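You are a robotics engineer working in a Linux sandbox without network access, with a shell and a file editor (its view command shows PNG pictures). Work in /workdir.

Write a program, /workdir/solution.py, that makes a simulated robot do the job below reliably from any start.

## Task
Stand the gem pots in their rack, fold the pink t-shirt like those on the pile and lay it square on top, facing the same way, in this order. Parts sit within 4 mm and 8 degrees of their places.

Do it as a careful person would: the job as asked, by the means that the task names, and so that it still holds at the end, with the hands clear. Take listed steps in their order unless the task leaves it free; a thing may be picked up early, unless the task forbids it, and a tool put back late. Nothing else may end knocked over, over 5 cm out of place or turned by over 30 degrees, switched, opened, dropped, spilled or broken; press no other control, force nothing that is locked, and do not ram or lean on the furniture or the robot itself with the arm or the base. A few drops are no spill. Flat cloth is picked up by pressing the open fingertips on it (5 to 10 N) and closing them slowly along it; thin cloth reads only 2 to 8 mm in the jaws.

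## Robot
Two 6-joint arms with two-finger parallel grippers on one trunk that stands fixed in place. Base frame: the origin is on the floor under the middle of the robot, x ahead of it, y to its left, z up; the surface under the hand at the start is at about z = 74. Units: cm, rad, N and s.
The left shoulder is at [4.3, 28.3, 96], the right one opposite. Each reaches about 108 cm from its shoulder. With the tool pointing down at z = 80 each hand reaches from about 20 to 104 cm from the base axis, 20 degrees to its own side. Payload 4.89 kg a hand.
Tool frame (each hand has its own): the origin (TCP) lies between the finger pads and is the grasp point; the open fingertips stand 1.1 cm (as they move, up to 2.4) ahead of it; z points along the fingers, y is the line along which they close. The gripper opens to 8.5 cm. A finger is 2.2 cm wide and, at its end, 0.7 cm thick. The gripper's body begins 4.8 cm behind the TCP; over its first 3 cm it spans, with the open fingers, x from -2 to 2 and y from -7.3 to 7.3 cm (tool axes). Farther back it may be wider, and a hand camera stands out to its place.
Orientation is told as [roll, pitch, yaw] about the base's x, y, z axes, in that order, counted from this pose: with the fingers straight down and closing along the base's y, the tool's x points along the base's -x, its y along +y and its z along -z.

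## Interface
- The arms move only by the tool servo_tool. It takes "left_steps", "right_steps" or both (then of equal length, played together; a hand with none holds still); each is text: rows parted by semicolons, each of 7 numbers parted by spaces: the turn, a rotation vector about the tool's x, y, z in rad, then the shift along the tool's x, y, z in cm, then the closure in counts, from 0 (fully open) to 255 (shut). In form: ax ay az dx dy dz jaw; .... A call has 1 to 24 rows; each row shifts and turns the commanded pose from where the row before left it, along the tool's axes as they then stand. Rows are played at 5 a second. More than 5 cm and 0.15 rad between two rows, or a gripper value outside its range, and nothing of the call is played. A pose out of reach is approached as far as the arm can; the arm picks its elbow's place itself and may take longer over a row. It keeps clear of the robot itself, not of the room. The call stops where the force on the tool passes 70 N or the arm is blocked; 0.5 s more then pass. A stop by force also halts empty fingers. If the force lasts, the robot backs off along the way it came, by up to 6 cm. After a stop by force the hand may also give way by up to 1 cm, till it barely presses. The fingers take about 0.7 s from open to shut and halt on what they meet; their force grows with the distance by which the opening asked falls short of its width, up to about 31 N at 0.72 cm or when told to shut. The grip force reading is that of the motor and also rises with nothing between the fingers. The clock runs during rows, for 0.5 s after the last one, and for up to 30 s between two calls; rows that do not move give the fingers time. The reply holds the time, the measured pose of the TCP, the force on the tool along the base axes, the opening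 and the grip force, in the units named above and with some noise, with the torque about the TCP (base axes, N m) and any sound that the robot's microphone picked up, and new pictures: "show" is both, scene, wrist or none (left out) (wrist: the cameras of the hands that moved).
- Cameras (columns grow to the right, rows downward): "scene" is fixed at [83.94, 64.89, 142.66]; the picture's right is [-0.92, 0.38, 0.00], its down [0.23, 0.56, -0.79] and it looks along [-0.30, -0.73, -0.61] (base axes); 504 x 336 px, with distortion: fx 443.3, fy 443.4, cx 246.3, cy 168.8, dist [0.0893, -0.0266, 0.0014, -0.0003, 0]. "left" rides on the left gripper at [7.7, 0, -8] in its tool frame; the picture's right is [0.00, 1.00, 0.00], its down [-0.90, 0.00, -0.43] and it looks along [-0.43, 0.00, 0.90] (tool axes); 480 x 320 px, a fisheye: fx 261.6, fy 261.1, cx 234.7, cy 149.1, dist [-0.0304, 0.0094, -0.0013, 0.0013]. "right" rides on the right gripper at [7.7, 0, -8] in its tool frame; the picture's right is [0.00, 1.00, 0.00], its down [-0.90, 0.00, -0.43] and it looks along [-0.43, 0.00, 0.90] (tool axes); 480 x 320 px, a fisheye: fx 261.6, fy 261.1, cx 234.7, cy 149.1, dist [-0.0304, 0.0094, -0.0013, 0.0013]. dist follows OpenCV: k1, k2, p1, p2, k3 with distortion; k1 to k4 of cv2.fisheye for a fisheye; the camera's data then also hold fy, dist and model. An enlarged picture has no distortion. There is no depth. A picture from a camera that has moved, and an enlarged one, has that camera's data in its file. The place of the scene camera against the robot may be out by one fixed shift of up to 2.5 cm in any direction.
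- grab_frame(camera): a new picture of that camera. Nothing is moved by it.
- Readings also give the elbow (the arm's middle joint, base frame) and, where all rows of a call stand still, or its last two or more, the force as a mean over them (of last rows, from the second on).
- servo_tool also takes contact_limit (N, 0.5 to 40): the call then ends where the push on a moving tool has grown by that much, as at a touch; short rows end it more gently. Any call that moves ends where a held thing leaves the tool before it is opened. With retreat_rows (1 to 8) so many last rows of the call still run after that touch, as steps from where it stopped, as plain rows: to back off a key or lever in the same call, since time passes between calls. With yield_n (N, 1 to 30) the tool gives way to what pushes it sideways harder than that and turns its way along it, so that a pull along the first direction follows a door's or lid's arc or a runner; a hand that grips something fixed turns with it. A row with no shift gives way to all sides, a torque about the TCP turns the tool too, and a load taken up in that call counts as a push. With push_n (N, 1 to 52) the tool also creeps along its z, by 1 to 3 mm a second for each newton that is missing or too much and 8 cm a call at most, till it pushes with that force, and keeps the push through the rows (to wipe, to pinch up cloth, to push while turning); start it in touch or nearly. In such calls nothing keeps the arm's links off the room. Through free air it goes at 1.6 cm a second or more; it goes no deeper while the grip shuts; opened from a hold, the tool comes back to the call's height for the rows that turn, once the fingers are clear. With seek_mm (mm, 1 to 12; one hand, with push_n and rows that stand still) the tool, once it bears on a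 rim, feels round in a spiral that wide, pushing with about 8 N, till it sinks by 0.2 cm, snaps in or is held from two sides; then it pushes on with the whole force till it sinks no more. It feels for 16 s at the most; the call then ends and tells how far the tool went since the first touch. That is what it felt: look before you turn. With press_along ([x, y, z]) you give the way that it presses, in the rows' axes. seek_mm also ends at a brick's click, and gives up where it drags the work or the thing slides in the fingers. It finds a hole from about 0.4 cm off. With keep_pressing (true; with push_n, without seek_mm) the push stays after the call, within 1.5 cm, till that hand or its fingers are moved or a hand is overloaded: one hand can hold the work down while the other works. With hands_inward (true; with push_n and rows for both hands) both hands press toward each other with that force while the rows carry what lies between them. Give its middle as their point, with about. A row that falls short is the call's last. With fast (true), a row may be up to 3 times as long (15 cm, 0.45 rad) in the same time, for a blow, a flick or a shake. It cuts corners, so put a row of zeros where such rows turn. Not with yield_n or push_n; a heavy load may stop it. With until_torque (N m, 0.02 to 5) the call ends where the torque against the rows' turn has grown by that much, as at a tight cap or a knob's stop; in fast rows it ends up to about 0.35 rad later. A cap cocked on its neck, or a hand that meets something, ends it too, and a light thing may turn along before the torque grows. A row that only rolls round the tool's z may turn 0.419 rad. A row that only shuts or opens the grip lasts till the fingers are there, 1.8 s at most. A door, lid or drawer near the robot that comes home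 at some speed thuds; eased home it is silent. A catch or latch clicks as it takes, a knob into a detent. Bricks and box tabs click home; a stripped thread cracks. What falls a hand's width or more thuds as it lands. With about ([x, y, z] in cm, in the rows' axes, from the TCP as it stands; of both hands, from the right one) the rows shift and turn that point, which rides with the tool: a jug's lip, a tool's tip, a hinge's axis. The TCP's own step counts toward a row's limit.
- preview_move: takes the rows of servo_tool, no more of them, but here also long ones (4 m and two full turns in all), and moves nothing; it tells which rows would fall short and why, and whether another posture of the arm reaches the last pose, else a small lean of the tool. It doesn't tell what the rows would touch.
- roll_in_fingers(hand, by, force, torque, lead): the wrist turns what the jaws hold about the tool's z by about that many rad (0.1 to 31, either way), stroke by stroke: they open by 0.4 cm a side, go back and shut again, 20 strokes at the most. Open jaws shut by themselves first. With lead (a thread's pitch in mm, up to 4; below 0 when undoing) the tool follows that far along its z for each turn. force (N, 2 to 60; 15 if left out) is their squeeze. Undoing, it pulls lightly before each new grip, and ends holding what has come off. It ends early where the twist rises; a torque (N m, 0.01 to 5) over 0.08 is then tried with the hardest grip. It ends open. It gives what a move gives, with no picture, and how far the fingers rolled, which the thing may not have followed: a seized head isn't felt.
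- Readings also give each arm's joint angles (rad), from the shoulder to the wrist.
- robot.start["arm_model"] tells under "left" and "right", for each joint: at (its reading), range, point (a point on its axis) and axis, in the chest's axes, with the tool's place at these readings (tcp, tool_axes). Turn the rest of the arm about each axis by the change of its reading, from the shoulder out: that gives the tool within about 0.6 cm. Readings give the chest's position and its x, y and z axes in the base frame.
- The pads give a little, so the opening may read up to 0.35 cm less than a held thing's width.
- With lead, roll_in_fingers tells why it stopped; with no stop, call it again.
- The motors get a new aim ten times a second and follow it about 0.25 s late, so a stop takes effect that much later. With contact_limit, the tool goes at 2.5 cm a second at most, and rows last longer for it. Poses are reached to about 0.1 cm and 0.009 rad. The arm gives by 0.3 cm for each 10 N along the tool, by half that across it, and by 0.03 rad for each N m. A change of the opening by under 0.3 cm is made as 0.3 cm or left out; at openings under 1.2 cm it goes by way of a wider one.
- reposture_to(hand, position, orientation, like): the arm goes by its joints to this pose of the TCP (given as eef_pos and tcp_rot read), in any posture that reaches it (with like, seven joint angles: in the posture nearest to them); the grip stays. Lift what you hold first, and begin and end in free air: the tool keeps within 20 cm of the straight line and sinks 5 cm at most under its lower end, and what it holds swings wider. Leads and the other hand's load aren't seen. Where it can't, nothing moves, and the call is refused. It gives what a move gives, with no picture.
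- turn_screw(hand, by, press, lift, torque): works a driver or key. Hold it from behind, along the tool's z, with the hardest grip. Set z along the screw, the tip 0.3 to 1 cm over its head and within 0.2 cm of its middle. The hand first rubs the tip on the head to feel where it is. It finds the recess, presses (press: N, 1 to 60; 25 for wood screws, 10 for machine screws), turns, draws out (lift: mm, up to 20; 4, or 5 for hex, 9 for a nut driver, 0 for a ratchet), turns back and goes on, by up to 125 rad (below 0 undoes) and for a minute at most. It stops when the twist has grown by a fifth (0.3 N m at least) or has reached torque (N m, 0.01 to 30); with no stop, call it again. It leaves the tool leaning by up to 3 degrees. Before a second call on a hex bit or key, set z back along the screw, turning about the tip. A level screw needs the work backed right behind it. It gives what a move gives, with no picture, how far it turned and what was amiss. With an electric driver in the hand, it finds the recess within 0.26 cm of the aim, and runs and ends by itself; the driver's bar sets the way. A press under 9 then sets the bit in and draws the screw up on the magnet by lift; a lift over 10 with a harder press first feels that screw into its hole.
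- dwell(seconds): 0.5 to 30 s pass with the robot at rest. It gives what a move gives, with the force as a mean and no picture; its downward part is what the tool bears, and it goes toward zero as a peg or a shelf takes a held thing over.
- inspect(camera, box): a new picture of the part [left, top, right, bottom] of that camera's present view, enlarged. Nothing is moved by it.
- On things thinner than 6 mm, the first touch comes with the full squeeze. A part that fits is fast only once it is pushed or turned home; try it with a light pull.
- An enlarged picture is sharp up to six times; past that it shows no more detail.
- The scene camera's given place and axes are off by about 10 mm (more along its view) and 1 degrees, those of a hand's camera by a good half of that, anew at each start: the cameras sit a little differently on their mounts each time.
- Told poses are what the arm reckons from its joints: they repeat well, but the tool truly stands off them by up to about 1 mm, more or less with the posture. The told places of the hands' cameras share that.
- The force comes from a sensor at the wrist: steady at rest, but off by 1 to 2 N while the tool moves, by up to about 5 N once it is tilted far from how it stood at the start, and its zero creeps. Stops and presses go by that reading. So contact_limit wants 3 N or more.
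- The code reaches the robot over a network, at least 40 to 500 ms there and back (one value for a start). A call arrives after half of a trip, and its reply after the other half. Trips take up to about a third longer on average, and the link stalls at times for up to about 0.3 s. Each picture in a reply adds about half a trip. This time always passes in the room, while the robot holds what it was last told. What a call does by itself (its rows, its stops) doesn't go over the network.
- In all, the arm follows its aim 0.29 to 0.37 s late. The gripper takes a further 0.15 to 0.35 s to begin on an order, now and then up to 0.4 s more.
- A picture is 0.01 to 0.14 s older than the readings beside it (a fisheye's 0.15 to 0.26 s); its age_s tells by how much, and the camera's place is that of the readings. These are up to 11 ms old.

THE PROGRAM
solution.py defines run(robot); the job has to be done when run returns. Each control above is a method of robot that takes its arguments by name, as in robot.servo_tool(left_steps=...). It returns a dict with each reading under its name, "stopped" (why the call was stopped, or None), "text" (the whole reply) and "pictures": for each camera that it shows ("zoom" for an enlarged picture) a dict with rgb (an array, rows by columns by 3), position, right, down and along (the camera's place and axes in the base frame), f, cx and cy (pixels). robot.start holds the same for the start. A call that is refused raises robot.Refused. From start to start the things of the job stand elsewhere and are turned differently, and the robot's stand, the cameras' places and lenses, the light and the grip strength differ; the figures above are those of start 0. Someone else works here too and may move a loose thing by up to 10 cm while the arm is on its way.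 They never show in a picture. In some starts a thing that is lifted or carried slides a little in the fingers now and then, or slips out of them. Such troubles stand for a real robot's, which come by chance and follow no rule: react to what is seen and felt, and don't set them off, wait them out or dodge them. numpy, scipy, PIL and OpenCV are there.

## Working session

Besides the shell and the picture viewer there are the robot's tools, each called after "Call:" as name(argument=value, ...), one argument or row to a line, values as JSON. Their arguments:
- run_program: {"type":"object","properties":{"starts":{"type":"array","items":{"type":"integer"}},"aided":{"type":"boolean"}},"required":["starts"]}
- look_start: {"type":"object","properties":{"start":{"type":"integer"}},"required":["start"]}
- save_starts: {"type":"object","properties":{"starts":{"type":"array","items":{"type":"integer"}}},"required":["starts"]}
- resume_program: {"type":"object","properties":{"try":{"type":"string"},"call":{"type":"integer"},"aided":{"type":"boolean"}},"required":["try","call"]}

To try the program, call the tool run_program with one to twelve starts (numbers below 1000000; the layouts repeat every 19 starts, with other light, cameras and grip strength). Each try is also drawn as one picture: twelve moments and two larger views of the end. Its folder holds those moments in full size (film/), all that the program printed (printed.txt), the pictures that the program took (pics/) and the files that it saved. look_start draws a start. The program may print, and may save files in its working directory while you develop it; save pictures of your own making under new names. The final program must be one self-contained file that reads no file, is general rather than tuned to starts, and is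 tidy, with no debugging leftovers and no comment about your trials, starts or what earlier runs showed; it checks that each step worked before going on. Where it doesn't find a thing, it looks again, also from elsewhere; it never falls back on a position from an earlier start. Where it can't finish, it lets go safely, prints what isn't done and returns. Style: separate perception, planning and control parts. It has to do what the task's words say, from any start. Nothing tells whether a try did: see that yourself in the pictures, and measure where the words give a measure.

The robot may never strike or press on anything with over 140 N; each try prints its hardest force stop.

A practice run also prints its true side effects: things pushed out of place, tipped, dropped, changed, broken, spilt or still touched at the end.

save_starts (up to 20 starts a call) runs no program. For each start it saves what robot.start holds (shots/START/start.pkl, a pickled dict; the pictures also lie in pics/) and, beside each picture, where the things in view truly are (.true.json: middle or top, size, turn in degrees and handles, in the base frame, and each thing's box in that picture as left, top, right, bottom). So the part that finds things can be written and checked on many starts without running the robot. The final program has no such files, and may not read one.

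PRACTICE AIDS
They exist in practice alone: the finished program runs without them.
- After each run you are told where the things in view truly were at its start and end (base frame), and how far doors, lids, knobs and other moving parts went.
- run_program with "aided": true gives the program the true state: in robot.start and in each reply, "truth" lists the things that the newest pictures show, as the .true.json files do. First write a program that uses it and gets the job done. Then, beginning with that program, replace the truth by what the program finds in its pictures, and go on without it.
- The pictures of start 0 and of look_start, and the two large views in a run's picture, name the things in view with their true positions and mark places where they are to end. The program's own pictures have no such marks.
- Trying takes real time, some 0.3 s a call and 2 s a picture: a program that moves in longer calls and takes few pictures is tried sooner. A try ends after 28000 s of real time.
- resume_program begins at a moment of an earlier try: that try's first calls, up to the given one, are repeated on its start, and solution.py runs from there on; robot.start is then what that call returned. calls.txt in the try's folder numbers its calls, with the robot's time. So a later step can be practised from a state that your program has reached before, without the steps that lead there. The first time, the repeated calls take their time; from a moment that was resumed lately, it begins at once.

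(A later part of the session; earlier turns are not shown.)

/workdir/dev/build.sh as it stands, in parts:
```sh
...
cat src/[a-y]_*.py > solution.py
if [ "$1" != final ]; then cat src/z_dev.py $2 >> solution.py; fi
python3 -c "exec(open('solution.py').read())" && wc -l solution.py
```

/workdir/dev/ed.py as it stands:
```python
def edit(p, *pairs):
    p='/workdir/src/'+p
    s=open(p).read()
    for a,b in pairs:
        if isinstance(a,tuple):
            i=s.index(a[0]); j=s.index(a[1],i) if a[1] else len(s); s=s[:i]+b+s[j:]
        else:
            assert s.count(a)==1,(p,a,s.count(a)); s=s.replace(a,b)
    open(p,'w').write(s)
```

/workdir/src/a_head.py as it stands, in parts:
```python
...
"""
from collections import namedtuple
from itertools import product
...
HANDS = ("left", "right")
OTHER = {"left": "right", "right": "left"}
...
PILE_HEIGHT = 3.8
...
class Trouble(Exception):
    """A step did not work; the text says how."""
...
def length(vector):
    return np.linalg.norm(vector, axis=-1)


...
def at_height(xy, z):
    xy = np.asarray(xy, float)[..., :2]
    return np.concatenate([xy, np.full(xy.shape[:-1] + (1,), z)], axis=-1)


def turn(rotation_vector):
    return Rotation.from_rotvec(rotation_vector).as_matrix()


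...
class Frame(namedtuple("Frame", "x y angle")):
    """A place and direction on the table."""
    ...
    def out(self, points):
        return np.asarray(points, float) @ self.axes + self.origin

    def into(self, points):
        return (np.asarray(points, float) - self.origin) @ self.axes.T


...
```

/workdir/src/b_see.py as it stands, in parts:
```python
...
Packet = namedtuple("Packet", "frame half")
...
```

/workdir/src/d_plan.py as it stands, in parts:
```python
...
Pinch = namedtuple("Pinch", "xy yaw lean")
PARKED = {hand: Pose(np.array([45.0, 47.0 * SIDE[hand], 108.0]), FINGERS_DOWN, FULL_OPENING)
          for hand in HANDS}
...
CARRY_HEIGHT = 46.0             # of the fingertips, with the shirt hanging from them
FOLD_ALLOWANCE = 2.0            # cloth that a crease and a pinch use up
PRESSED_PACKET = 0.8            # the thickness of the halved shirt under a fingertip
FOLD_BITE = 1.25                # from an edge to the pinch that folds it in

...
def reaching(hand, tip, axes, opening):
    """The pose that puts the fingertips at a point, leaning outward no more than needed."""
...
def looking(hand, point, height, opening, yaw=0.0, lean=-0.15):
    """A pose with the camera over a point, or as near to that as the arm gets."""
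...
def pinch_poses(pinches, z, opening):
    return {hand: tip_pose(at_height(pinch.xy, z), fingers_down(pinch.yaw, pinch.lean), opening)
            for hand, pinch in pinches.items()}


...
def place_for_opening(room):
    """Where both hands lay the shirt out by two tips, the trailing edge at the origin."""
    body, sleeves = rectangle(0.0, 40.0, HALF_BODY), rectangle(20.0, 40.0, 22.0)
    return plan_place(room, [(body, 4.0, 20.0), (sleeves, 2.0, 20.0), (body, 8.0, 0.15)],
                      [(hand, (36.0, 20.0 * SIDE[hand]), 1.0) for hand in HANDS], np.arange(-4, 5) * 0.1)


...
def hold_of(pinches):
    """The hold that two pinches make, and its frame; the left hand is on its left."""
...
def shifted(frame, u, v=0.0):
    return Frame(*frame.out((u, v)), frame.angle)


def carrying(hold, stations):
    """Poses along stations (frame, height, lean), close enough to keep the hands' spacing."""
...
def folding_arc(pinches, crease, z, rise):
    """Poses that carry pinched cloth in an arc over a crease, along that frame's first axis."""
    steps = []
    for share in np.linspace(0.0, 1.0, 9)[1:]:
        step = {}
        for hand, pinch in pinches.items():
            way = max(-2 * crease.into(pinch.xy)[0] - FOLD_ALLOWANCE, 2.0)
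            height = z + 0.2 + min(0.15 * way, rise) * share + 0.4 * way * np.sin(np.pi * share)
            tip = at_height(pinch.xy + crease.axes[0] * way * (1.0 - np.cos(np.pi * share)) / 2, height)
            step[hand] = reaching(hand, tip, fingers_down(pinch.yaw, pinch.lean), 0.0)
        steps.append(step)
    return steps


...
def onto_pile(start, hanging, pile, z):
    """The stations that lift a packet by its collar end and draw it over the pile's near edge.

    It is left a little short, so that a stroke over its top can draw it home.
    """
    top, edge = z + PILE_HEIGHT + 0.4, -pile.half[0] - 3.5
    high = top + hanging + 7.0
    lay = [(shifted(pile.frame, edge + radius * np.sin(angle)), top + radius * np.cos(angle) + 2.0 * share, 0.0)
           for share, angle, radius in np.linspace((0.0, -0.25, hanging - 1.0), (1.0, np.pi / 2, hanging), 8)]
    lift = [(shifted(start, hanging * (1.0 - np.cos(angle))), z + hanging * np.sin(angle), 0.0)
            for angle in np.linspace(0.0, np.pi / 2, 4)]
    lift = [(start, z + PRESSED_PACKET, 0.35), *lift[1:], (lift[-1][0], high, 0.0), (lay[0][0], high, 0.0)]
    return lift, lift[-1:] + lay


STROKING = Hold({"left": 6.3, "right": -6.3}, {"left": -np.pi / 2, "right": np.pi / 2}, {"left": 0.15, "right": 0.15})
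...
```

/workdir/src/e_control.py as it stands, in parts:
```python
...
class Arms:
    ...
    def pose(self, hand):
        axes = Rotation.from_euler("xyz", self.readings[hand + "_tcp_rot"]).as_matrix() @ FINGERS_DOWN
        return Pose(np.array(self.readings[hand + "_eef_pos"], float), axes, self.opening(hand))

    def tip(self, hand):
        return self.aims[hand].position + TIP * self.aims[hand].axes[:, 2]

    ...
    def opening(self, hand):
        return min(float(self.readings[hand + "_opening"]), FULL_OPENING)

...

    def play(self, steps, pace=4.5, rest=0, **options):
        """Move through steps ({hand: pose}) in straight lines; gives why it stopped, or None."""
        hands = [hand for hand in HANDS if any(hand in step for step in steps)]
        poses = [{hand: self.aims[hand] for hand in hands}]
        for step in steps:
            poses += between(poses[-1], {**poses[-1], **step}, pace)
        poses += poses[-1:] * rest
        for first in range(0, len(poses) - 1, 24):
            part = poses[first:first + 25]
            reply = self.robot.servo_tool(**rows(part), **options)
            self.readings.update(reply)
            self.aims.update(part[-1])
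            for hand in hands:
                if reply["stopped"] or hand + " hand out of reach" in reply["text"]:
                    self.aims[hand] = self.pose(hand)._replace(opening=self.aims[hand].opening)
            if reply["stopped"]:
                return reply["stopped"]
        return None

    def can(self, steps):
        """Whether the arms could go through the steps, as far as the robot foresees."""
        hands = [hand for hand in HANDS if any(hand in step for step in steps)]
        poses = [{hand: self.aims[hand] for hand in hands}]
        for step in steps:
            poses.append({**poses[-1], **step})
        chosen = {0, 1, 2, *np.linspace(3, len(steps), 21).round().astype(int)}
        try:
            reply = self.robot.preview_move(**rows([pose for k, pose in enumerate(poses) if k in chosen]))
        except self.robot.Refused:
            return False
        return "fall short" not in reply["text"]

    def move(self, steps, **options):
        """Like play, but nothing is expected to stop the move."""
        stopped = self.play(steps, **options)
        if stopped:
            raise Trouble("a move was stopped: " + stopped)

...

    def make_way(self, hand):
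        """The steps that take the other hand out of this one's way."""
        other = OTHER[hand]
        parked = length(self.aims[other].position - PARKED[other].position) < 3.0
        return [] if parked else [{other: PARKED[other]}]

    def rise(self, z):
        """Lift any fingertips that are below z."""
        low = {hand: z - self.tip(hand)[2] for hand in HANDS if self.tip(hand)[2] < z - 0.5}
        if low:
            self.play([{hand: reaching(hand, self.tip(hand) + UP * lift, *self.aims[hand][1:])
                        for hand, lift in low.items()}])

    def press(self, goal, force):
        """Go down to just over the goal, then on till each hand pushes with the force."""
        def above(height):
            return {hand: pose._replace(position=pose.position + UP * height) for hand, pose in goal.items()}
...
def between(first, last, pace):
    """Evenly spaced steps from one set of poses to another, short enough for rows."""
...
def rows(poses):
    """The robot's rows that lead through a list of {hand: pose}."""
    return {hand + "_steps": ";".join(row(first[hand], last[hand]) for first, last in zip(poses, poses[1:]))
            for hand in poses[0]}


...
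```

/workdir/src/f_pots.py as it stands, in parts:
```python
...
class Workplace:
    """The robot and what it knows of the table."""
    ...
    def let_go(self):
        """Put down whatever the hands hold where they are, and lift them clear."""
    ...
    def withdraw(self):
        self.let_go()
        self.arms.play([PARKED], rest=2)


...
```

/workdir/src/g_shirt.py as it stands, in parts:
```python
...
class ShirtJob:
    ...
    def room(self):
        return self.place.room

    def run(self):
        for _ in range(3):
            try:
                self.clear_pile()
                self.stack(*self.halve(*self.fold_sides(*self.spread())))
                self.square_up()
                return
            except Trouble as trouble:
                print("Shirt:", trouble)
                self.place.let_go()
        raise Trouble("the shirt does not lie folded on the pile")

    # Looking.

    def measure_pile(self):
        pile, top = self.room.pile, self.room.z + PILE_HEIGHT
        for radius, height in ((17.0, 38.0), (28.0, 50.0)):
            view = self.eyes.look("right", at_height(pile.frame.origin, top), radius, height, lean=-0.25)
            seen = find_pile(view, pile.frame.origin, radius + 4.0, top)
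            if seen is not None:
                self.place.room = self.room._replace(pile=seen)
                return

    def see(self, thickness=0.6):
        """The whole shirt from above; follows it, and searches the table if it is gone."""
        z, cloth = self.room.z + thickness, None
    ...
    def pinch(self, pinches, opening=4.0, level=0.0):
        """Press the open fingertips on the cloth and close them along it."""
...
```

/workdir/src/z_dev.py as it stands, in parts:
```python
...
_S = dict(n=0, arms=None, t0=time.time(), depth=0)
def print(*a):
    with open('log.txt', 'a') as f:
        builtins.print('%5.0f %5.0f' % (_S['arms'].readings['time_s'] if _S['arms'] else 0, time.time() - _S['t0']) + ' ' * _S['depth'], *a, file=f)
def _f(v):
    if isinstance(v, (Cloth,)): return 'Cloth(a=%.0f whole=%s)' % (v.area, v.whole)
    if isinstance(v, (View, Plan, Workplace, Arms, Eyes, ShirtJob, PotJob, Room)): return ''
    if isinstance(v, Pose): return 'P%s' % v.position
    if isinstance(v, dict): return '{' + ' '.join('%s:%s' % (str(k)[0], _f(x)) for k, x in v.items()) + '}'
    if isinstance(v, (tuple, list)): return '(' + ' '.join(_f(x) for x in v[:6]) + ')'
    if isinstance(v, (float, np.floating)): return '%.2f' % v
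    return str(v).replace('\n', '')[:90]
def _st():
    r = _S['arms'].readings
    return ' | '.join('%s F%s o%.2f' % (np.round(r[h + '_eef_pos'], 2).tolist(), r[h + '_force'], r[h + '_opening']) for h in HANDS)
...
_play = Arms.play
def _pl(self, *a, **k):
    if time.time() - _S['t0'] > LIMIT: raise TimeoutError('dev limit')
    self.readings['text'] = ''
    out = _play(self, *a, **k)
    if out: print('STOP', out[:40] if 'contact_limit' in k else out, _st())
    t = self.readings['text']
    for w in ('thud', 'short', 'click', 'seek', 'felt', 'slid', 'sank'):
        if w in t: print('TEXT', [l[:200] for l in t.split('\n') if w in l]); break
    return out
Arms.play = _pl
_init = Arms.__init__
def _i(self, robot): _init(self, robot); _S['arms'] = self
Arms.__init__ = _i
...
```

```bash
cd /workdir; cut -c13-760 runs/037_start54/log.txt
```

```text
A every row is in reach
B left hand would fall short: row 11, 12 (row 11: the arm would meet the robot's body; short by 0.1 cm and 0.052 rad; no clear posture reaches the last pose from here; it does with the tool turned by [0.017, 0.262, 0.0] rad about the base axes)
C left hand would fall short: row 11, 12 (row 11: the arm would meet the robot's body; short by 0.1 cm and 0.052 rad; no clear posture reaches the last pose from here; it does with the tool turned by [0.017, 0.262, 0.0] rad about the base axes)
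46.1 -42.1 -0.05 6.4 0 0 19 left hand would fall short: row 4, 5, 6 (row 4: the arm would meet the other arm; short by 2.3 cm and 0.0 rad; another posture of the arm reaches the last pose) | right hand would fall short: row 6 (row 6: the arm would meet the other arm; short by 0.9 cm and 
46.1 -42.1 -0.05 6.4 0.15 0.15 19 left hand would fall short: row 3, 4, 5, 6 (row 3: the arm would meet the other arm; short by 1.7 cm and 0.0 rad; another posture of the arm reaches the last pose)
46.1 -42.1 -0.05 6.4 0.3 0.3 19 ok
46.1 -42.1 -0.05 6.4 0.3 0.0 19 left hand would fall short: row 4, 5, 6 (row 4: the arm would meet the other arm; short by 2.6 cm and 0.0 rad; another posture of the arm reaches the last pose)
46.1 -42.1 -0.05 6.4 0.0 0.3 19 left hand would fall short: row 3 (row 3: the arm would meet the other arm; short by 2.0 cm and 0.0 rad; another posture of the arm reaches the last pose) | right hand would fall short: row 2, 3 (row 2: the arm would meet the other arm; short by 1.1 cm and 0.0
46.1 -42.1 -0.05 7.2 0 0 19 left hand would fall short: row 4, 5, 6 (row 4: the arm would meet the other arm; short by 2.7 cm and 0.0 rad; another posture of the arm reaches the last pose)
46.1 -42.1 -0.05 7.2 0.15 0.15 19 left hand would fall short: row 3, 4, 5, 6 (row 3: the arm would meet the other arm; short by 2.4 cm and 0.0 rad; another posture of the arm reaches the last pose)
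46.1 -42.1 -0.05 7.2 0.3 0.3 19 ok
46.1 -42.1 -0.05 7.2 0.3 0.0 19 left hand would fall short: row 4, 5, 6 (row 4: the arm would meet the other arm; short by 3.1 cm and 0.0 rad; another posture of the arm reaches the last pose)
46.1 -42.1 -0.05 7.2 0.0 0.3 19 ok
45.0 -42.6 -0.07 6.4 0 0 19 left hand would fall short: row 3, 4, 5, 6 (row 3: the arm would meet the other arm; short by 1.4 cm and 0.0 rad; another posture of the arm reaches the last pose) | right hand would fall short: row 6 (row 6: the arm would meet the other arm; short by 1.9 cm a
45.0 -42.6 -0.07 6.4 0.15 0.15 19 left hand would fall short: row 3 (row 3: the arm would meet the other arm; short by 2.0 cm and 0.0 rad; another posture of the arm reaches the last pose) | right hand would fall short: row 2, 3 (row 2: the arm would meet the other arm; short by 0.9 cm and 0.0
45.0 -42.6 -0.07 6.4 0.3 0.3 19 left hand would fall short: row 2 (row 2: the arm would meet the other arm; short by 1.4 cm and 0.0 rad; another posture of the arm reaches the last pose) | right hand would fall short: row 2 (row 2: the arm would meet the other arm; short by 1.4 cm and 0.0 ra
45.0 -42.6 -0.07 6.4 0.3 0.0 19 left hand would fall short: row 3, 4, 5, 6 (row 3: the arm would meet the other arm; short by 1.5 cm and 0.0 rad; another posture of the arm reaches the last pose)
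45.0 -42.6 -0.07 6.4 0.0 0.3 19 left hand would fall short: row 2 (row 2: the arm would meet the other arm; short by 1.4 cm and 0.0 rad; another posture of the arm reaches the last pose) | right hand would fall short: row 2 (row 2: the arm would meet the other arm; short by 1.4 cm and 0.0 ra
45.0 -42.6 -0.07 7.2 0 0 19 left hand would fall short: row 3, 4, 5, 6 (row 3: the arm would meet the other arm; short by 1.7 cm and 0.0 rad; another posture of the arm reaches the last pose)
45.0 -42.6 -0.07 7.2 0.15 0.15 19 ok
45.0 -42.6 -0.07 7.2 0.3 0.3 19 left hand would fall short: row 2 (row 2: the arm would meet the other arm; short by 1.4 cm and 0.0 rad; another posture of the arm reaches the last pose) | right hand would fall short: row 2 (row 2: the arm would meet the other arm; short by 1.4 cm and 0.0 ra
45.0 -42.6 -0.07 7.2 0.3 0.0 19 left hand would fall short: row 3, 4, 5, 6 (row 3: the arm would meet the other arm; short by 2.1 cm and 0.0 rad; another posture of the arm reaches the last pose)
45.0 -42.6 -0.07 7.2 0.0 0.3 19 left hand would fall short: row 2 (row 2: the arm would meet the other arm; short by 1.4 cm and 0.0 rad; another posture of the arm reaches the last pose) | right hand would fall short: row 2 (row 2: the arm would meet the other arm; short by 1.4 cm and 0.0 ra
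43.0 -44.0 -0.15 6.4 0 0 19 left hand would fall short: row 2, 3 (row 2: the arm would meet the other arm; short by 2.7 cm and 0.0 rad; no clear posture reaches the last pose from here; it does with the tool turned by [-0.209, -0.157, 0.0] rad about the base axes) | right hand would fall
43.0 -44.0 -0.15 6.4 0.15 0.15 19 left hand would fall short: row 2, 3 (row 2: the arm would meet the other arm; short by 3.2 cm and 0.017 rad; another posture of the arm reaches the last pose) | right hand would fall short: row 2, 3 (row 2: the arm would meet the other arm; short by 2.4 cm an
43.0 -44.0 -0.15 6.4 0.3 0.3 19 left hand would fall short: row 2, 3 (row 2: the arm would meet the other arm; short by 4.3 cm and 0.017 rad; another posture of the arm reaches the last pose) | right hand would fall short: row 2, 3 (row 2: the arm would meet the other arm; short by 3.4 cm an
43.0 -44.0 -0.15 6.4 0.3 0.0 19 left hand would fall short: row 4 (row 4: the arm would meet the other arm; short by 2.2 cm and 0.0 rad; another posture of the arm reaches the last pose) | right hand would fall short: row 2, 3 (row 2: the arm would meet the robot's body; short by 5.5 cm and 
43.0 -44.0 -0.15 6.4 0.0 0.3 19 left hand would fall short: row 2 (row 2: the arm would meet the other arm; short by 3.6 cm and 0.017 rad; no clear posture reaches the last pose from here; it does with the tool turned by [-0.209, -0.157, 0.0] rad about the base axes) | right hand would fall 
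43.0 -44.0 -0.15 7.2 0 0 19 left hand would fall short: row 2, 3 (row 2: the arm would meet the other arm; short by 1.2 cm and 0.0 rad; no clear posture reaches the last pose from here; it does with the tool turned by [-0.209, -0.157, 0.0] rad about the base axes) | right hand would fall
43.0 -44.0 -0.15 7.2 0.15 0.15 19 left hand would fall short: row 2, 3 (row 2: the arm would meet the other arm; short by 3.5 cm and 0.017 rad; another posture of the arm reaches the last pose) | right hand would fall short: row 2, 3 (row 2: the arm would meet the other arm; short by 2.4 cm an
43.0 -44.0 -0.15 7.2 0.3 0.3 19 left hand would fall short: row 2, 3 (row 2: the arm would meet the other arm; short by 4.0 cm and 0.017 rad; another posture of the arm reaches the last pose) | right hand would fall short: row 2, 3 (row 2: the arm would meet the other arm; short by 3.6 cm an
43.0 -44.0 -0.15 7.2 0.3 0.0 19 left hand would fall short: row 3, 4 (row 3: the arm would meet the other arm; short by 1.7 cm and 0.0 rad; another posture of the arm reaches the last pose) | right hand would fall short: row 2, 3 (row 2: the arm would meet the robot's body; short by 4.0 cm a
43.0 -44.0 -0.15 7.2 0.0 0.3 19 left hand would fall short: row 2, 3 (row 2: the arm would meet the other arm; short by 4.6 cm and 0.017 rad; no clear posture reaches the last pose from here; it does with the tool turned by [-0.209, -0.157, 0.0] rad about the base axes) | right hand would fa
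43.0 -44.0 0.15 6.4 0 0 19 left hand would fall short: row 2, 3 (row 2: the arm would meet the other arm; short by 7.2 cm and 0.0 rad; no clear posture reaches the last pose from here; it does with the tool turned by [-0.157, -0.209, 0.0] rad about the base axes) | right hand would fall
43.0 -44.0 0.15 6.4 0.15 0.15 19 left hand would fall short: row 2, 3, 4 (row 2: the arm would meet the other arm; short by 1.8 cm and 0.0 rad; another posture of the arm reaches the last pose) | right hand would fall short: row 2, 3 (row 2: the arm would meet the other arm; short by 3.9 cm a
43.0 -44.0 0.15 6.4 0.3 0.3 19 left hand would fall short: row 2 (row 2: the arm would meet the other arm; short by 7.8 cm and 0.0 rad; another posture of the arm reaches the last pose) | right hand would fall short: row 2, 3 (row 2: the arm would meet the other arm; short by 7.0 cm and 0.0
43.0 -44.0 0.15 6.4 0.3 0.0 19 left hand would fall short: row 3, 4, 5 (row 3: the arm would meet the other arm; short by 2.4 cm and 0.0 rad; another posture of the arm reaches the last pose) | right hand would fall short: row 4, 5 (row 4: the arm would meet the other arm; short by 1.3 cm a
43.0 -44.0 0.15 6.4 0.0 0.3 19 left hand would fall short: row 2, 3 (row 2: the arm would meet the other arm; short by 3.2 cm and 0.0 rad; no clear posture reaches the last pose from here; it does with the tool turned by [-0.157, -0.209, 0.0] rad about the base axes) | right hand would fall
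43.0 -44.0 0.15 7.2 0 0 19 left hand would fall short: row 2, 3 (row 2: the arm would meet the other arm; short by 6.2 cm and 0.0 rad; no clear posture reaches the last pose from here; it does with the tool turned by [0.035, -0.262, 0.0] rad about the base axes) | right hand would fall 
43.0 -44.0 0.15 7.2 0.15 0.15 19 left hand would fall short: row 2, 3 (row 2: the arm would meet the other arm; short by 1.5 cm and 0.0 rad; another posture of the arm reaches the last pose) | right hand would fall short: row 2 (row 2: the arm would meet the other arm; short by 5.8 cm and 0.0
43.0 -44.0 0.15 7.2 0.3 0.3 19 left hand would fall short: row 2 (row 2: the arm would meet the other arm; short by 7.2 cm and 0.0 rad; another posture of the arm reaches the last pose) | right hand would fall short: row 2 (row 2: the arm would meet the other arm; short by 7.1 cm and 0.0 ra
43.0 -44.0 0.15 7.2 0.3 0.0 19 left hand would fall short: row 3, 4 (row 3: the arm would meet the other arm; short by 2.1 cm and 0.0 rad; another posture of the arm reaches the last pose) | right hand would fall short: row 2, 3 (row 2: the arm would meet the other arm; short by 3.0 cm and 
43.0 -44.0 0.15 7.2 0.0 0.3 19 left hand would fall short: row 2 (row 2: the arm would meet the other arm; short by 8.2 cm and 0.0 rad; no clear posture reaches the last pose from here; it does with the tool turned by [0.035, -0.262, 0.0] rad about the base axes) | right hand would fall sho
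38.5 -27.0 -0.15 6.4 0 0 19 right hand would fall short: row 4, 5, 6 (row 4: the arm would meet the robot's body; short by 2.6 cm and 0.0 rad; another posture of the arm reaches the last pose)
38.5 -27.0 -0.15 6.4 0.15 0.15 19 right hand would fall short: row 3, 4, 5, 6, 7, 8, 9, 10, 11, 12, 13, 14, 15, 16, 17, 18, 19 (row 3: the arm would meet the robot's body; short by 2.7 cm and 0.0 rad; another posture of the arm reaches the last pose)
38.5 -27.0 -0.15 6.4 0.3 0.3 19 right hand would fall short: row 2, 3, 4, 5, 6, 7, 8, 9, 10, 11 (row 2: the arm would meet the robot's body; short by 3.7 cm and 0.017 rad; another posture of the arm reaches the last pose)
38.5 -27.0 -0.15 6.4 0.3 0.0 19 right hand would fall short: row 4, 5, 6 (row 4: the arm would meet the robot's body; short by 2.6 cm and 0.0 rad; another posture of the arm reaches the last pose)
38.5 -27.0 -0.15 6.4 0.0 0.3 19 right hand would fall short: row 2, 3, 4, 5, 6, 7, 8, 9, 10, 11 (row 2: the arm would meet the robot's body; short by 3.7 cm and 0.017 rad; another posture of the arm reaches the last pose)
38.5 -27.0 -0.15 7.2 0 0 19 right hand would fall short: row 3, 4, 5, 6, 7 (row 3: the arm would meet the robot's body; short by 0.6 cm and 0.0 rad; another posture of the arm reaches the last pose)
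38.5 -27.0 -0.15 7.2 0.15 0.15 19 right hand would fall short: row 2, 3, 4, 5, 6, 7, 8, 9, 10, 11, 12, 13, 14, 15, 16, 17, 18, 19 (row 2: the arm would meet the robot's body; short by 0.9 cm and 0.0 rad; another posture of the arm reaches the last pose)
38.5 -27.0 -0.15 7.2 0.3 0.3 19 right hand would fall short: row 2, 3, 4, 5, 6, 7, 8, 9, 10 (row 2: the arm would meet the robot's body; short by 4.4 cm and 0.017 rad; another posture of the arm reaches the last pose)
38.5 -27.0 -0.15 7.2 0.3 0.0 19 right hand would fall short: row 3, 4, 5, 6, 7 (row 3: the arm would meet the robot's body; short by 0.6 cm and 0.0 rad; another posture of the arm reaches the last pose)
38.5 -27.0 -0.15 7.2 0.0 0.3 19 right hand would fall short: row 2, 3, 4, 5, 6, 7, 8, 9, 10 (row 2: the arm would meet the robot's body; short by 4.4 cm and 0.017 rad; another posture of the arm reaches the last pose)
38.5 -27.0 0.15 6.4 0 0 19 left hand would fall short: row 3, 4, 5, 6 (row 3: the arm would meet the other arm; short by 2.5 cm and 0.0 rad; another posture of the arm reaches the last pose) | right hand would fall short: row 3, 4, 5 (row 3: the arm would meet the robot's body; short by
38.5 -27.0 0.15 6.4 0.15 0.15 19 left hand would fall short: row 3, 4, 5 (row 3: the arm would meet the other arm; short by 2.9 cm and 0.0 rad; another posture of the arm reaches the last pose) | right hand would fall short: row 2, 3, 4, 5 (row 2: the arm would meet the robot's body; short by
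38.5 -27.0 0.15 6.4 0.3 0.3 19 left hand would fall short: row 2, 3 (row 2: the arm would meet the other arm; short by 0.8 cm and 0.0 rad; another posture of the arm reaches the last pose) | right hand would fall short: row 2 (row 2: the arm would meet the robot's body; short by 5.0 cm and 
38.5 -27.0 0.15 6.4 0.3 0.0 19 left hand would fall short: row 3, 4, 5, 6 (row 3: the arm would meet the other arm; short by 2.1 cm and 0.0 rad; another posture of the arm reaches the last pose) | right hand would fall short: row 3, 4, 5 (row 3: the arm would meet the robot's body; short by
38.5 -27.0 0.15 6.4 0.0 0.3 19 left hand would fall short: row 2, 3 (row 2: the arm would meet the other arm; short by 1.2 cm and 0.0 rad; another posture of the arm reaches the last pose) | right hand would fall short: row 2 (row 2: the arm would meet the robot's body; short by 5.0 cm and 
38.5 -27.0 0.15 7.2 0 0 19 left hand would fall short: row 3, 4, 5, 6, 7 (row 3: the arm would meet the other arm; short by 2.4 cm and 0.0 rad; another posture of the arm reaches the last pose) | right hand would fall short: row 2, 3, 4, 5, 6 (row 2: the arm would meet the robot's body;
38.5 -27.0 0.15 7.2 0.15 0.15 19 left hand would fall short: row 3 (row 3: the arm would meet the other arm; short by 2.0 cm and 0.0 rad; another posture of the arm reaches the last pose) | right hand would fall short: row 2, 3 (row 2: the arm would meet the robot's body; short by 3.4 cm and 
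38.5 -27.0 0.15 7.2 0.3 0.3 19 left hand would fall short: row 2, 3, 4 (row 2: the arm would meet the other arm; short by 0.3 cm and 0.0 rad; another posture of the arm reaches the last pose) | right hand would fall short: row 2, 3 (row 2: the arm would meet the robot's body; short by 5.4 c
38.5 -27.0 0.15 7.2 0.3 0.0 19 left hand would fall short: row 3, 4, 5, 6 (row 3: the arm would meet the other arm; short by 1.9 cm and 0.0 rad; another posture of the arm reaches the last pose) | right hand would fall short: row 2, 3, 4, 5, 6 (row 2: the arm would meet the robot's body; sh
38.5 -27.0 0.15 7.2 0.0 0.3 19 left hand would fall short: row 2, 3 (row 2: the arm would meet the other arm; short by 0.9 cm and 0.0 rad; another posture of the arm reaches the last pose) | right hand would fall short: row 2, 3 (row 2: the arm would meet the robot's body; short by 5.4 cm a
40 -35 0.0 6.4 0 0 19 left hand would fall short: row 2, 3 (row 2: the arm would meet the other arm; short by 1.6 cm and 0.0 rad; another posture of the arm reaches the last pose) | right hand would fall short: row 2 (row 2: the arm would meet the robot's body; short by 4.1 cm and 
40 -35 0.0 6.4 0.15 0.15 19 left hand would fall short: row 2, 3, 4 (row 2: the arm would meet the other arm; short by 0.4 cm and 0.0 rad; another posture of the arm reaches the last pose) | right hand would fall short: row 2, 3 (row 2: the arm would meet the robot's body; short by 6.8 c
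40 -35 0.0 6.4 0.3 0.3 19 left hand would fall short: row 2, 3 (row 2: the arm would meet the other arm; short by 2.8 cm and 0.0 rad; another posture of the arm reaches the last pose) | right hand would fall short: row 2 (row 2: the arm would meet the robot's body; short by 7.2 cm and 
40 -35 0.0 6.4 0.3 0.0 19 left hand would fall short: row 3, 4 (row 3: the arm would meet the other arm; short by 2.5 cm and 0.0 rad; another posture of the arm reaches the last pose) | right hand would fall short: row 2, 3 (row 2: the arm would meet the robot's body; short by 4.1 cm a
40 -35 0.0 6.4 0.0 0.3 19 left hand would fall short: row 2, 3 (row 2: the arm would meet the other arm; short by 3.3 cm and 0.0 rad; another posture of the arm reaches the last pose) | right hand would fall short: row 2, 3 (row 2: the arm would meet the robot's body; short by 7.2 cm a
40 -35 0.0 7.2 0 0 19 left hand would fall short: row 2, 3, 4 (row 2: the arm would meet the other arm; short by 0.9 cm and 0.0 rad; another posture of the arm reaches the last pose) | right hand would fall short: row 2, 3 (row 2: the arm would meet the robot's body; short by 4.7 c
40 -35 0.0 7.2 0.15 0.15 19 left hand would fall short: row 2, 3, 4 (row 2: the arm would meet the other arm; short by 0.4 cm and 0.0 rad; another posture of the arm reaches the last pose) | right hand would fall short: row 2, 3 (row 2: the arm would meet the robot's body; short by 7.2 c
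40 -35 0.0 7.2 0.3 0.3 19 left hand would fall short: row 2, 3 (row 2: the arm would meet the other arm; short by 2.5 cm and 0.0 rad; another posture of the arm reaches the last pose) | right hand would fall short: row 2, 3 (row 2: the arm would meet the robot's body; short by 3.8 cm a
40 -35 0.0 7.2 0.3 0.0 19 left hand would fall short: row 3, 4, 5, 6, 7, 8 (row 3: the arm would meet the other arm; short by 2.4 cm and 0.0 rad; another posture of the arm reaches the last pose) | right hand would fall short: row 2, 3, 4, 5, 6, 7 (row 2: the arm would meet the robot's
40 -35 0.0 7.2 0.0 0.3 19 left hand would fall short: row 2, 3 (row 2: the arm would meet the other arm; short by 3.3 cm and 0.0 rad; another posture of the arm reaches the last pose) | right hand would fall short: row 2 (row 2: the arm would meet the robot's body; short by 3.8 cm and 
38 -15 0.0 6.4 0 0 19 ok
38 -15 0.0 6.4 0.15 0.15 19 ok
38 -15 0.0 6.4 0.3 0.3 19 right hand would fall short: row 5 (row 5: the arm would meet the robot's body; short by 0.7 cm and 0.0 rad; another posture of the arm reaches the last pose)
38 -15 0.0 6.4 0.3 0.0 19 ok
38 -15 0.0 6.4 0.0 0.3 19 right hand would fall short: row 5 (row 5: the arm would meet the robot's body; short by 0.7 cm and 0.0 rad; another posture of the arm reaches the last pose)
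38 -15 0.0 7.2 0 0 19 ok
38 -15 0.0 7.2 0.15 0.15 19 ok
38 -15 0.0 7.2 0.3 0.3 19 right hand would fall short: row 5 (row 5: the arm would meet the robot's body; short by 2.3 cm and 0.0 rad; another posture of the arm reaches the last pose)
38 -15 0.0 7.2 0.3 0.0 19 ok
38 -15 0.0 7.2 0.0 0.3 19 right hand would fall short: row 5 (row 5: the arm would meet the robot's body; short by 2.3 cm and 0.0 rad; another posture of the arm reaches the last pose)
TRUTH [54.8, 8.1, 76.6]  [[43.3, 10.3, 74.5], [49.6, -0.5, 77.1], [65.8, 0.3, 74.7], [56.8, 19.4, 74.8]] 81.3 [53.3, 19.5, 74.1]
TRUTH [45.0, -42.5, 77.1] -94.0   
END
```

```bash
cd /workdir; cp -r src /tmp/src_036; python3 - <<'EOF'
exec(open('dev/ed.py').read())
edit('a_head.py', ('from collections import namedtuple', 'import re\nfrom collections import namedtuple'))
edit('e_control.py',
(('    def play(self', '    def can(self'), '''    def route(self, steps):
        """The poses of the hands that the steps move: now, and after each step."""
        poses = [{hand: self.aims[hand] for hand in HANDS if any(hand in step for step in steps)}]
        for step in steps:
            poses.append({**poses[-1], **step})
        return poses

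    def play(self, steps, pace=4.5, rest=0, **options):
        """Move through steps ({hand: pose}) in straight lines; gives why it stopped, or None.

        A few poses on the way may be left out where the arms cannot get to them.
        """
        route = self.route(steps)
        ahead = [step for first, last in zip(route, route[1:]) for step in between(first, last, pace)]
        ahead, skips = ahead + route[-1:] * rest, 0
        while ahead and skips < 8:
            link = [{hand: self.aims[hand] for hand in ahead[0]}]
            link += between(link[0], ahead[0], pace)[:-1] if skips else []
            part = (link + ahead)[:25]
            reply = self.robot.servo_tool(**rows(part), **options)
            self.readings.update(reply)
            short = [int(number) for number in re.findall(r"out of reach[^:]*: row (\\d+)", reply["text"])]
            played = min(short, default=len(part) - 1)
            self.aims.update(part[played])
            if short or reply["stopped"]:
                self.aims.update({hand: self.pose(hand)._replace(opening=aim.opening)
                                  for hand, aim in part[played].items()})
            if reply["stopped"]:
                return reply["stopped"]
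            ahead, skips = ahead[max(played + 1 - len(link), 1):], skips + bool(short)
        arrived = all(length(self.aims[hand].position - pose.position) < 4.0 for hand, pose in route[-1].items())
        return None if arrived else "a hand could not get to its place"

'''),
(('        hands = [hand for hand in HANDS if any(hand in step for step in steps)]\n        poses = [{hand: self.aims[hand] for hand in hands}]\n        for step in steps:\n            poses.append', '        try:'), '''        chosen = {0, 1, 2, *np.linspace(3, len(steps), 21).round().astype(int)}
'''),
('for k, pose in enumerate(poses) if k in chosen', 'for k, pose in enumerate(self.route(steps)) if k in chosen'),
(('    def make_way(self', '    def rise('), '''    def make_way(self, hand):
        """The steps that take the other hand out of this one's way; crossed arms part first."""
        other = OTHER[hand]
        if length(self.aims[other].position - PARKED[other].position) < 3.0:
            return []
        return self.parking([{other: PARKED[other]}])

    def parking(self, plain):
        """The plain steps if the arms can make them, else steps that park both hands in turn."""
        raised = {hand: reaching(hand, at_height(self.tip(hand), PARKED[hand].position[2]), *self.aims[hand][1:])
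                  for hand in HANDS}
        in_turn = [[{hand: PARKED[hand]}, {OTHER[hand]: PARKED[OTHER[hand]]}] for hand in HANDS]
        ways = [plain, [PARKED], *in_turn, *([{hand: raised[hand]}, *way] for hand in HANDS for way in in_turn)]
        return next(filter(self.can, ways), plain)

'''))
edit('f_pots.py', ('self.arms.play([PARKED], rest=2)', 'self.arms.play(self.arms.parking([PARKED]), rest=2)'))
edit('d_plan.py',
('''    lay = [(shifted(pile.frame, edge + radius * np.sin(angle)), top + radius * np.cos(angle) + 2.0 * share, 0.0)
           for share, angle, radius in np.linspace((0.0, -0.25, hanging - 1.0), (1.0, np.pi / 2, hanging), 8)]''',
'''    arc = np.linspace((0.0, -0.25, hanging - 1.0, -TRAILING), (2.0, np.pi / 2, hanging, 0.0), 8)
    lay = [(shifted(pile.frame, edge + radius * np.sin(angle)), top + radius * np.cos(angle) + gap, lean)
           for gap, angle, radius, lean in arc]'''),
('(lay[0][0], high, 0.0)]', '(lay[0][0], high, -TRAILING)]'),
('FOLD_BITE = 1.25 ', 'TRAILING = 0.5                  # lean of the fingers toward the robot, which keeps the wrists off it\nFOLD_BITE = 1.25 '))
EOF
cat > /tmp/prev.py <<'EOF'
def DEV(robot):
    global TRAILING
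    place = Workplace(robot); arms = place.arms
    arms.move([PARKED], rest=2)
    def text(steps):
        try: t = robot.preview_move(**rows(arms.route(steps)))['text']
        except robot.Refused as e: return 'REFUSED'
        m = re.findall(r"(\w)\w+ hand would fall short: row ([\d, ]+) \(row \d+: (?:the arm would meet the )?(\w+)", t)
        return ' '.join('%s:%s-%s:%s' % (h, r.split(',')[0], r.split(',')[-1].strip(), w) for h, r, w in m) or 'ok'
    z = 74.0
    way = {'left': Pinch(np.array([41.99, 19.16]), -1.52, 0.0), 'right': Pinch(np.array([42.72, 5.5]), 1.62, 0.0)}
    for px, py, pa in ((45.0, -42.6, -0.07), (42.0, -44.0, -0.15), (42.0, -44.0, 0.15), (38.5, -27.0, 0.0), (36.5, -28.0, -0.15), (36.5, -28.0, 0.15), (40, -35, 0.0), (38, -15, 0.0), (61, -37, -0.15), (61, -37, 0.15)):
        pile = Packet(Frame(px, py, pa), np.array([10.6, 8.65])); out = []
        for TRAILING in (0.3, 0.5, 0.7, 0.9):
            hold, start = hold_of(way)
            hold = hold._replace(offsets={'left': 6.6, 'right': -6.6})
            lift, lay = onto_pile(start, 18.4, pile, z)
            out.append(text(([hold.poses(*lift[-2])] + [hold.poses(*lift[-1])] + carrying(hold, lay))[:24]))
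        top = z + PILE_HEIGHT + 1
        out.append(text([STROKING.poses(shifted(pile.frame, -2), top + 11), STROKING.poses(shifted(pile.frame, -2), top), STROKING.poses(shifted(pile.frame, 5), top)]))
        print(px, py, pa, ' | '.join(out))
    # crossed arms as after a side fold
    for L, R, ln in (((50, 0), (80, 7), 0.3), ((50, -4), (80, 9), 0.3), ((80, 0), (50, 10), 0.0), ((80, 24), (50, 18), 0.0)):
        st = pinch_poses({'left': Pinch(np.array(L) + (0, 26.0), 0.03, 0.0), 'right': Pinch(np.array(R) + (0, 12.0 if R[0] > 60 else 0.0), 0.03, ln)}, z + 22, 2.5)
        en = pinch_poses({'left': Pinch(np.array(L), 0.03, 0.0), 'right': Pinch(np.array(R), 0.03, ln)}, z + 22, 2.5)
        print('go', arms.play([st, en]), _st())
        way = arms.make_way('left'); print('way', [list(s) for s in way])
        print('play', arms.play(way + [{'left': looking('left', np.array([58.0, 5, 74.6]), 50.0, 8.5)}]), _st())
        arms.play(arms.parking([PARKED]))
    # skipping
    TRAILING = 0.0
    pile = Packet(Frame(46.1, -42.1, -0.05), np.array([10.6, 8.65]))
    lift, lay = onto_pile(start, 18.4, pile, z + 3)
    print('skip', arms.play([hold.poses(*lift[-2])] + carrying(hold, lift[-2:])), _st())
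    print('skip', arms.play(carrying(hold, lay)), _st(), hold.poses(*lay[-1])['left'].position)
    arms.rise(100); place.withdraw()
EOF
dev/build.sh dev /tmp/prev.py
```

```text
1952 solution.py
```

Call:
run_program(
  starts=[54],
  aided=true,
)

```text
start 54: the program ran to its end; ended at 38 s after 62 calls; force stops 0; side effects: none; picture: runs/038_start54/film.png
truly, at the start (base frame, cm): pot rack middle [76.1, -20.9, 74.8], turned 107.0 degrees; gem pot middle [49.7, -19.0, 75.9], turned 21.0 degrees; gem pot middle [39.2, -15.2, 75.9], turned 17.0 degrees; gem pot middle [60.4, -26.4, 75.9], turned -168.0 degrees; pink t-shirt middle [54.8, 8.1, 76.6], its own corners (two of the hem, then the upper outer ends) [[56.7, 7.7, 74.1], [52.6, 13.0, 74.1], [49.9, 16.3, 74.5], [62.3, 1.7, 74.1]], the middle of its top edge [53.3, 19.5, 74.1], 24% lying open; folded green t-shirt middle [45.0, -42.5, 77.1], turned -94.0 degrees; folded white t-shirt middle [46.0, -42.6, 75.0], turned -97.0 degrees; wide petal ring middle [55.8, -61.6, 75.1], turned -90.0 degrees; wide petal ring middle [40.9, -61.6, 75.1], turned -80.0 degrees; leaf pair middle [57.8, -73.0, 74.6], turned 0.0 degrees; wide petal ring middle [40.9, -75.6, 75.1], turned -60.0 degrees
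truly, at the end (base frame, cm): pot rack middle [76.1, -20.9, 74.8], turned 107.0 degrees; gem pot middle [49.7, -19.0, 75.9], turned 21.0 degrees; gem pot middle [39.2, -15.2, 75.9], turned 17.0 degrees; gem pot middle [60.4, -26.4, 75.9], turned -168.0 degrees; pink t-shirt middle [54.8, 8.1, 76.6], its own corners (two of the hem, then the upper outer ends) [[56.7, 7.7, 74.1], [52.6, 13.0, 74.1], [49.9, 16.3, 74.5], [62.3, 1.7, 74.1]], the middle of its top edge [53.3, 19.5, 74.1], 24% lying open; folded green t-shirt middle [45.0, -42.5, 77.1], turned -94.0 degrees
```

```bash
cd /workdir; cut -c1-260 runs/038_start54/log.txt; tail -32 runs/038_start54/calls.txt | tr '\n' ';'
```

```text
    3     6 45.0 -42.6 -0.07 l:5-5:other | ok | ok | ok | ok
    3    10 42.0 -44.0 -0.15 l:3-6:other | l:5-5:other r:5-5:other | ok | ok | ok
    3    14 42.0 -44.0 0.15 l:3-4:other r:3-4:other | ok | ok | ok | ok
    3    17 38.5 -27.0 0.0 r:5-5:robot | ok | ok | ok | ok
    3    21 36.5 -28.0 -0.15 r:4-8:robot | r:4-6:robot | r:5-5:robot | r:5-5:robot | ok
    3    27 36.5 -28.0 0.15 l:3-7:other r:5-5:robot | l:4-5:other r:5-5:other | l:5-5:other r:5-5:other | ok | ok
    3    31 40 -35 0.0 l:3-6:other | l:4-6:other r:5-5:other | l:5-5:other | ok | ok
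    3    34 38 -15 0.0 ok | ok | ok | ok | ok
    3    38 61 -37 -0.15 ok | ok | ok | ok | ok
    3    41 61 -37 0.15 ok | ok | ok | ok | ok
   20    50 go None [49.99, 0.13, 98.5] F[0.0, 0.7, -0.6] o2.49 | [79.3, 6.93, 98.33] F[0.4, 0.5, -1.1] o2.49
   20    50 way [['right']]
   26    57 play None [64.41, 5.08, 115.61] F[-0.1, 0.0, -0.1] o8.51 | [45.25, -47.15, 108.22] F[0.6, -0.7, 0.0] o8.48
   38    70 go None [49.99, -3.87, 98.44] F[0.2, 0.5, 0.3] o2.52 | [79.27, 9.04, 98.29] F[0.7, 0.2, -0.7] o2.52
   38    71 Traceback (most recent call last):
  File "solution.py", line 1910, in run
    try: DEV(robot) if 'DEV' in G else _run(robot)
         ~~~^^^^^^^
  File "solution.py", line 1943, in DEV
    way = arms.make_way('left'); print('way', [list(s) for s in way])
  File "solution.py", line 1006, in make_way
    return self.parking([{other: PARKED[other]}])
           ~~~~~~~~~~~~^^^^^^^^^^^^^^^^^^^^^^^^^^
  File "solution.py", line 1014, in parking
    return next(filter(self.can, ways), plain)
  File "solution.py", line 1864, in _c
    if not out: print('cannot', _f(steps[1]))
                                   ~~~~~^^^
IndexError: list index out of range

   38    72 TRUTH [54.8, 8.1, 76.6]  [[43.3, 10.3, 74.5], [49.6, -0.5, 77.1], [65.8, 0.3, 74.7], [56.8, 19.4, 74.8]] 81.3 [53.3, 19.5, 74.1]
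   38    72 TRUTH [45.0, -42.5, 77.1] -94.0   
   38    72 END
31 8.6 s preview_move;32 8.8 s preview_move;33 8.9 s preview_move;34 9.1 s preview_move;35 9.3 s preview_move;36 9.4 s preview_move;37 9.6 s preview_move;38 9.7 s preview_move;39 9.9 s preview_move;40 10.1 s preview_move;41 10.2 s preview_move;42 10.4 s preview_move;43 10.6 s preview_move;44 10.8 s preview_move;45 11.0 s preview_move;46 11.1 s preview_move;47 11.3 s preview_move;48 11.5 s preview_move;49 11.7 s preview_move;50 11.9 s preview_move;51 12.1 s preview_move;52 16.4 s servo_tool;53 19.5 s servo_tool;54 19.6 s preview_move;55 25.8 s servo_tool;56 26.0 s preview_move;57 29.1 s servo_tool;58 33.6 s servo_tool;59 35.0 s servo_tool;60 37.8 s servo_tool;61 37.9 s preview_move;62 38.1 s grab_frame;
```

```bash
cd /workdir; python3 - <<'EOF'
exec(open('dev/ed.py').read())
edit('z_dev.py', ("_f(steps[1]))", "_f(steps[min(1, len(steps) - 1)]))"),
 ("""    self.readings['text'] = ''
    out = _play(self, *a, **k)
    if out: print('STOP', out[:40] if 'contact_limit' in k else out, _st())
    t = self.readings['text']
    for w in ('thud', 'short', 'click', 'seek', 'felt', 'slid', 'sank'):
        if w in t: print('TEXT', [l[:200] for l in t.split('\\n') if w in l]); break
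    return out""", """    out = _play(self, *a, **k)
    if out: print('STOP', out[:40] if 'contact_limit' in k else out, _st())
    return out"""),
 ("def _i(self, robot): _init(self, robot); _S['arms'] = self", """class _R:
    def __init__(self, robot): self.r = robot
    def __getattr__(self, n): return getattr(self.r, n)
    def servo_tool(self, **k):
        out = self.r.servo_tool(**k); t = out['text']
        for w in ('thud', 'short', 'click', 'seek', 'felt', 'slid', 'sank'):
            if w in t: print('TEXT', [l[:200] for l in t.split('\\n') if w in l]); break
        return out
def _i(self, robot): _init(self, _R(robot)); _S['arms'] = self"""))
edit('d_plan.py', ('TRAILING = 0.5 ', 'TRAILING = 0.6 '),
("""            way = max(-2 * crease.into(pinch.xy)[0] - FOLD_ALLOWANCE, 2.0)
""", """            way = max(-2 * crease.into(pinch.xy)[0] * (1.0 - give) - FOLD_ALLOWANCE, 2.0)
""") if 0 else ('FOLD_ALLOWANCE = 2.0 ', 'FOLD_ALLOWANCE = 2.0 '))
edit('g_shirt.py',
("""            except Trouble as trouble:
                print("Shirt:", trouble)
                self.place.let_go()
        raise Trouble("the shirt does not""", """            except Trouble as trouble:
                self.recover(trouble)
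        raise Trouble("the shirt does not"""),
("""        except Trouble as trouble:
            print("Shirt:", trouble)
            self.place.let_go()

""", """        except Trouble as trouble:
            self.recover(trouble)

    def recover(self, trouble):
        \"\"\"Tell what went wrong; cloth that still hangs from the hands is laid down in the open.\"\"\"
        print("Shirt:", trouble)
        arms, z = self.arms, self.room.z
        tips = {hand: arms.tip(hand) for hand in HANDS if arms.aims[hand].opening == 0.0}
        if any(tip[2] > z + 20.0 and arms.opening(hand) > 0.12 for hand, tip in tips.items()):
            goal, middle = place_for_opening(self.room), np.mean(list(tips.values()), axis=0)
            stops = [at_height(middle, z + CARRY_HEIGHT), at_height(goal.out((10.0, 0.0)), z + CARRY_HEIGHT),
                     at_height(goal.out((30.0, 0.0)), z + 6.0)]
            arms.play([{hand: reaching(hand, tip - middle + stop, *arms.aims[hand][1:]) for hand, tip in tips.items()}
                       for stop in stops])
            self.middle = goal.out((20.0, 0.0))
        self.place.let_go()

"""),
("""            except Trouble as trouble:
                print("Shirt:", trouble)
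                self.place.let_go()
        raise Trouble("the shirt would not""", """            except Trouble as trouble:
                self.recover(trouble)
        raise Trouble("the shirt would not"""))
EOF
python3 - <<'EOF'
s=open('/tmp/prev.py').read()
i=s.index("    for px, py, pa in"); j=s.index("    # crossed")
open('/tmp/prev2.py','w').write(s[:i]+"    hold, start = hold_of(way)\n"+s[j:])
EOF
dev/build.sh dev /tmp/prev2.py
```

```text
1958 solution.py
```

Call:
run_program(
  starts=[54],
  aided=true,
)

```text
start 54: the program ran to its end; ended at 89 s after 34 calls; force stops 0; side effects: none; picture: runs/039_start54/film.png
truly, at the start (base frame, cm): pot rack middle [76.1, -20.9, 74.8], turned 107.0 degrees; gem pot middle [49.7, -19.0, 75.9], turned 21.0 degrees; gem pot middle [39.2, -15.2, 75.9], turned 17.0 degrees; gem pot middle [60.4, -26.4, 75.9], turned -168.0 degrees; pink t-shirt middle [54.8, 8.1, 76.6], its own corners (two of the hem, then the upper outer ends) [[56.7, 7.7, 74.1], [52.6, 13.0, 74.1], [49.9, 16.3, 74.5], [62.3, 1.7, 74.1]], the middle of its top edge [53.3, 19.5, 74.1], 24% lying open; folded green t-shirt middle [45.0, -42.5, 77.1], turned -94.0 degrees; folded white t-shirt middle [46.0, -42.6, 75.0], turned -97.0 degrees; wide petal ring middle [55.8, -61.6, 75.1], turned -90.0 degrees; wide petal ring middle [40.9, -61.6, 75.1], turned -80.0 degrees; leaf pair middle [57.8, -73.0, 74.6], turned 0.0 degrees; wide petal ring middle [40.9, -75.6, 75.1], turned -60.0 degrees
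truly, at the end (base frame, cm): pot rack middle [76.1, -20.9, 74.8], turned 107.0 degrees; gem pot middle [49.7, -19.0, 75.9], turned 21.0 degrees; gem pot middle [39.2, -15.2, 75.9], turned 17.0 degrees; gem pot middle [60.4, -26.4, 75.9], turned -168.0 degrees; pink t-shirt middle [54.8, 8.1, 76.6], its own corners (two of the hem, then the upper outer ends) [[56.7, 7.7, 74.1], [52.6, 13.0, 74.1], [49.9, 16.3, 74.5], [62.3, 1.7, 74.1]], the middle of its top edge [53.3, 19.5, 74.1], 24% lying open; folded green t-shirt middle [45.0, -42.5, 77.1], turned -94.0 degrees; folded white t-shirt middle [46.0, -42.6, 75.0], turned -97.0 degrees; wide petal ring middle [40.9, -61.6, 75.1], turned -80.0 degrees; wide petal ring middle [55.8, -61.6, 75.1], turned -90.0 degrees; wide petal ring middle [40.9, -75.6, 75.1], turned -60.0 degrees; leaf pair middle [57.8, -73.0, 74.6], turned 0.0 degrees
```

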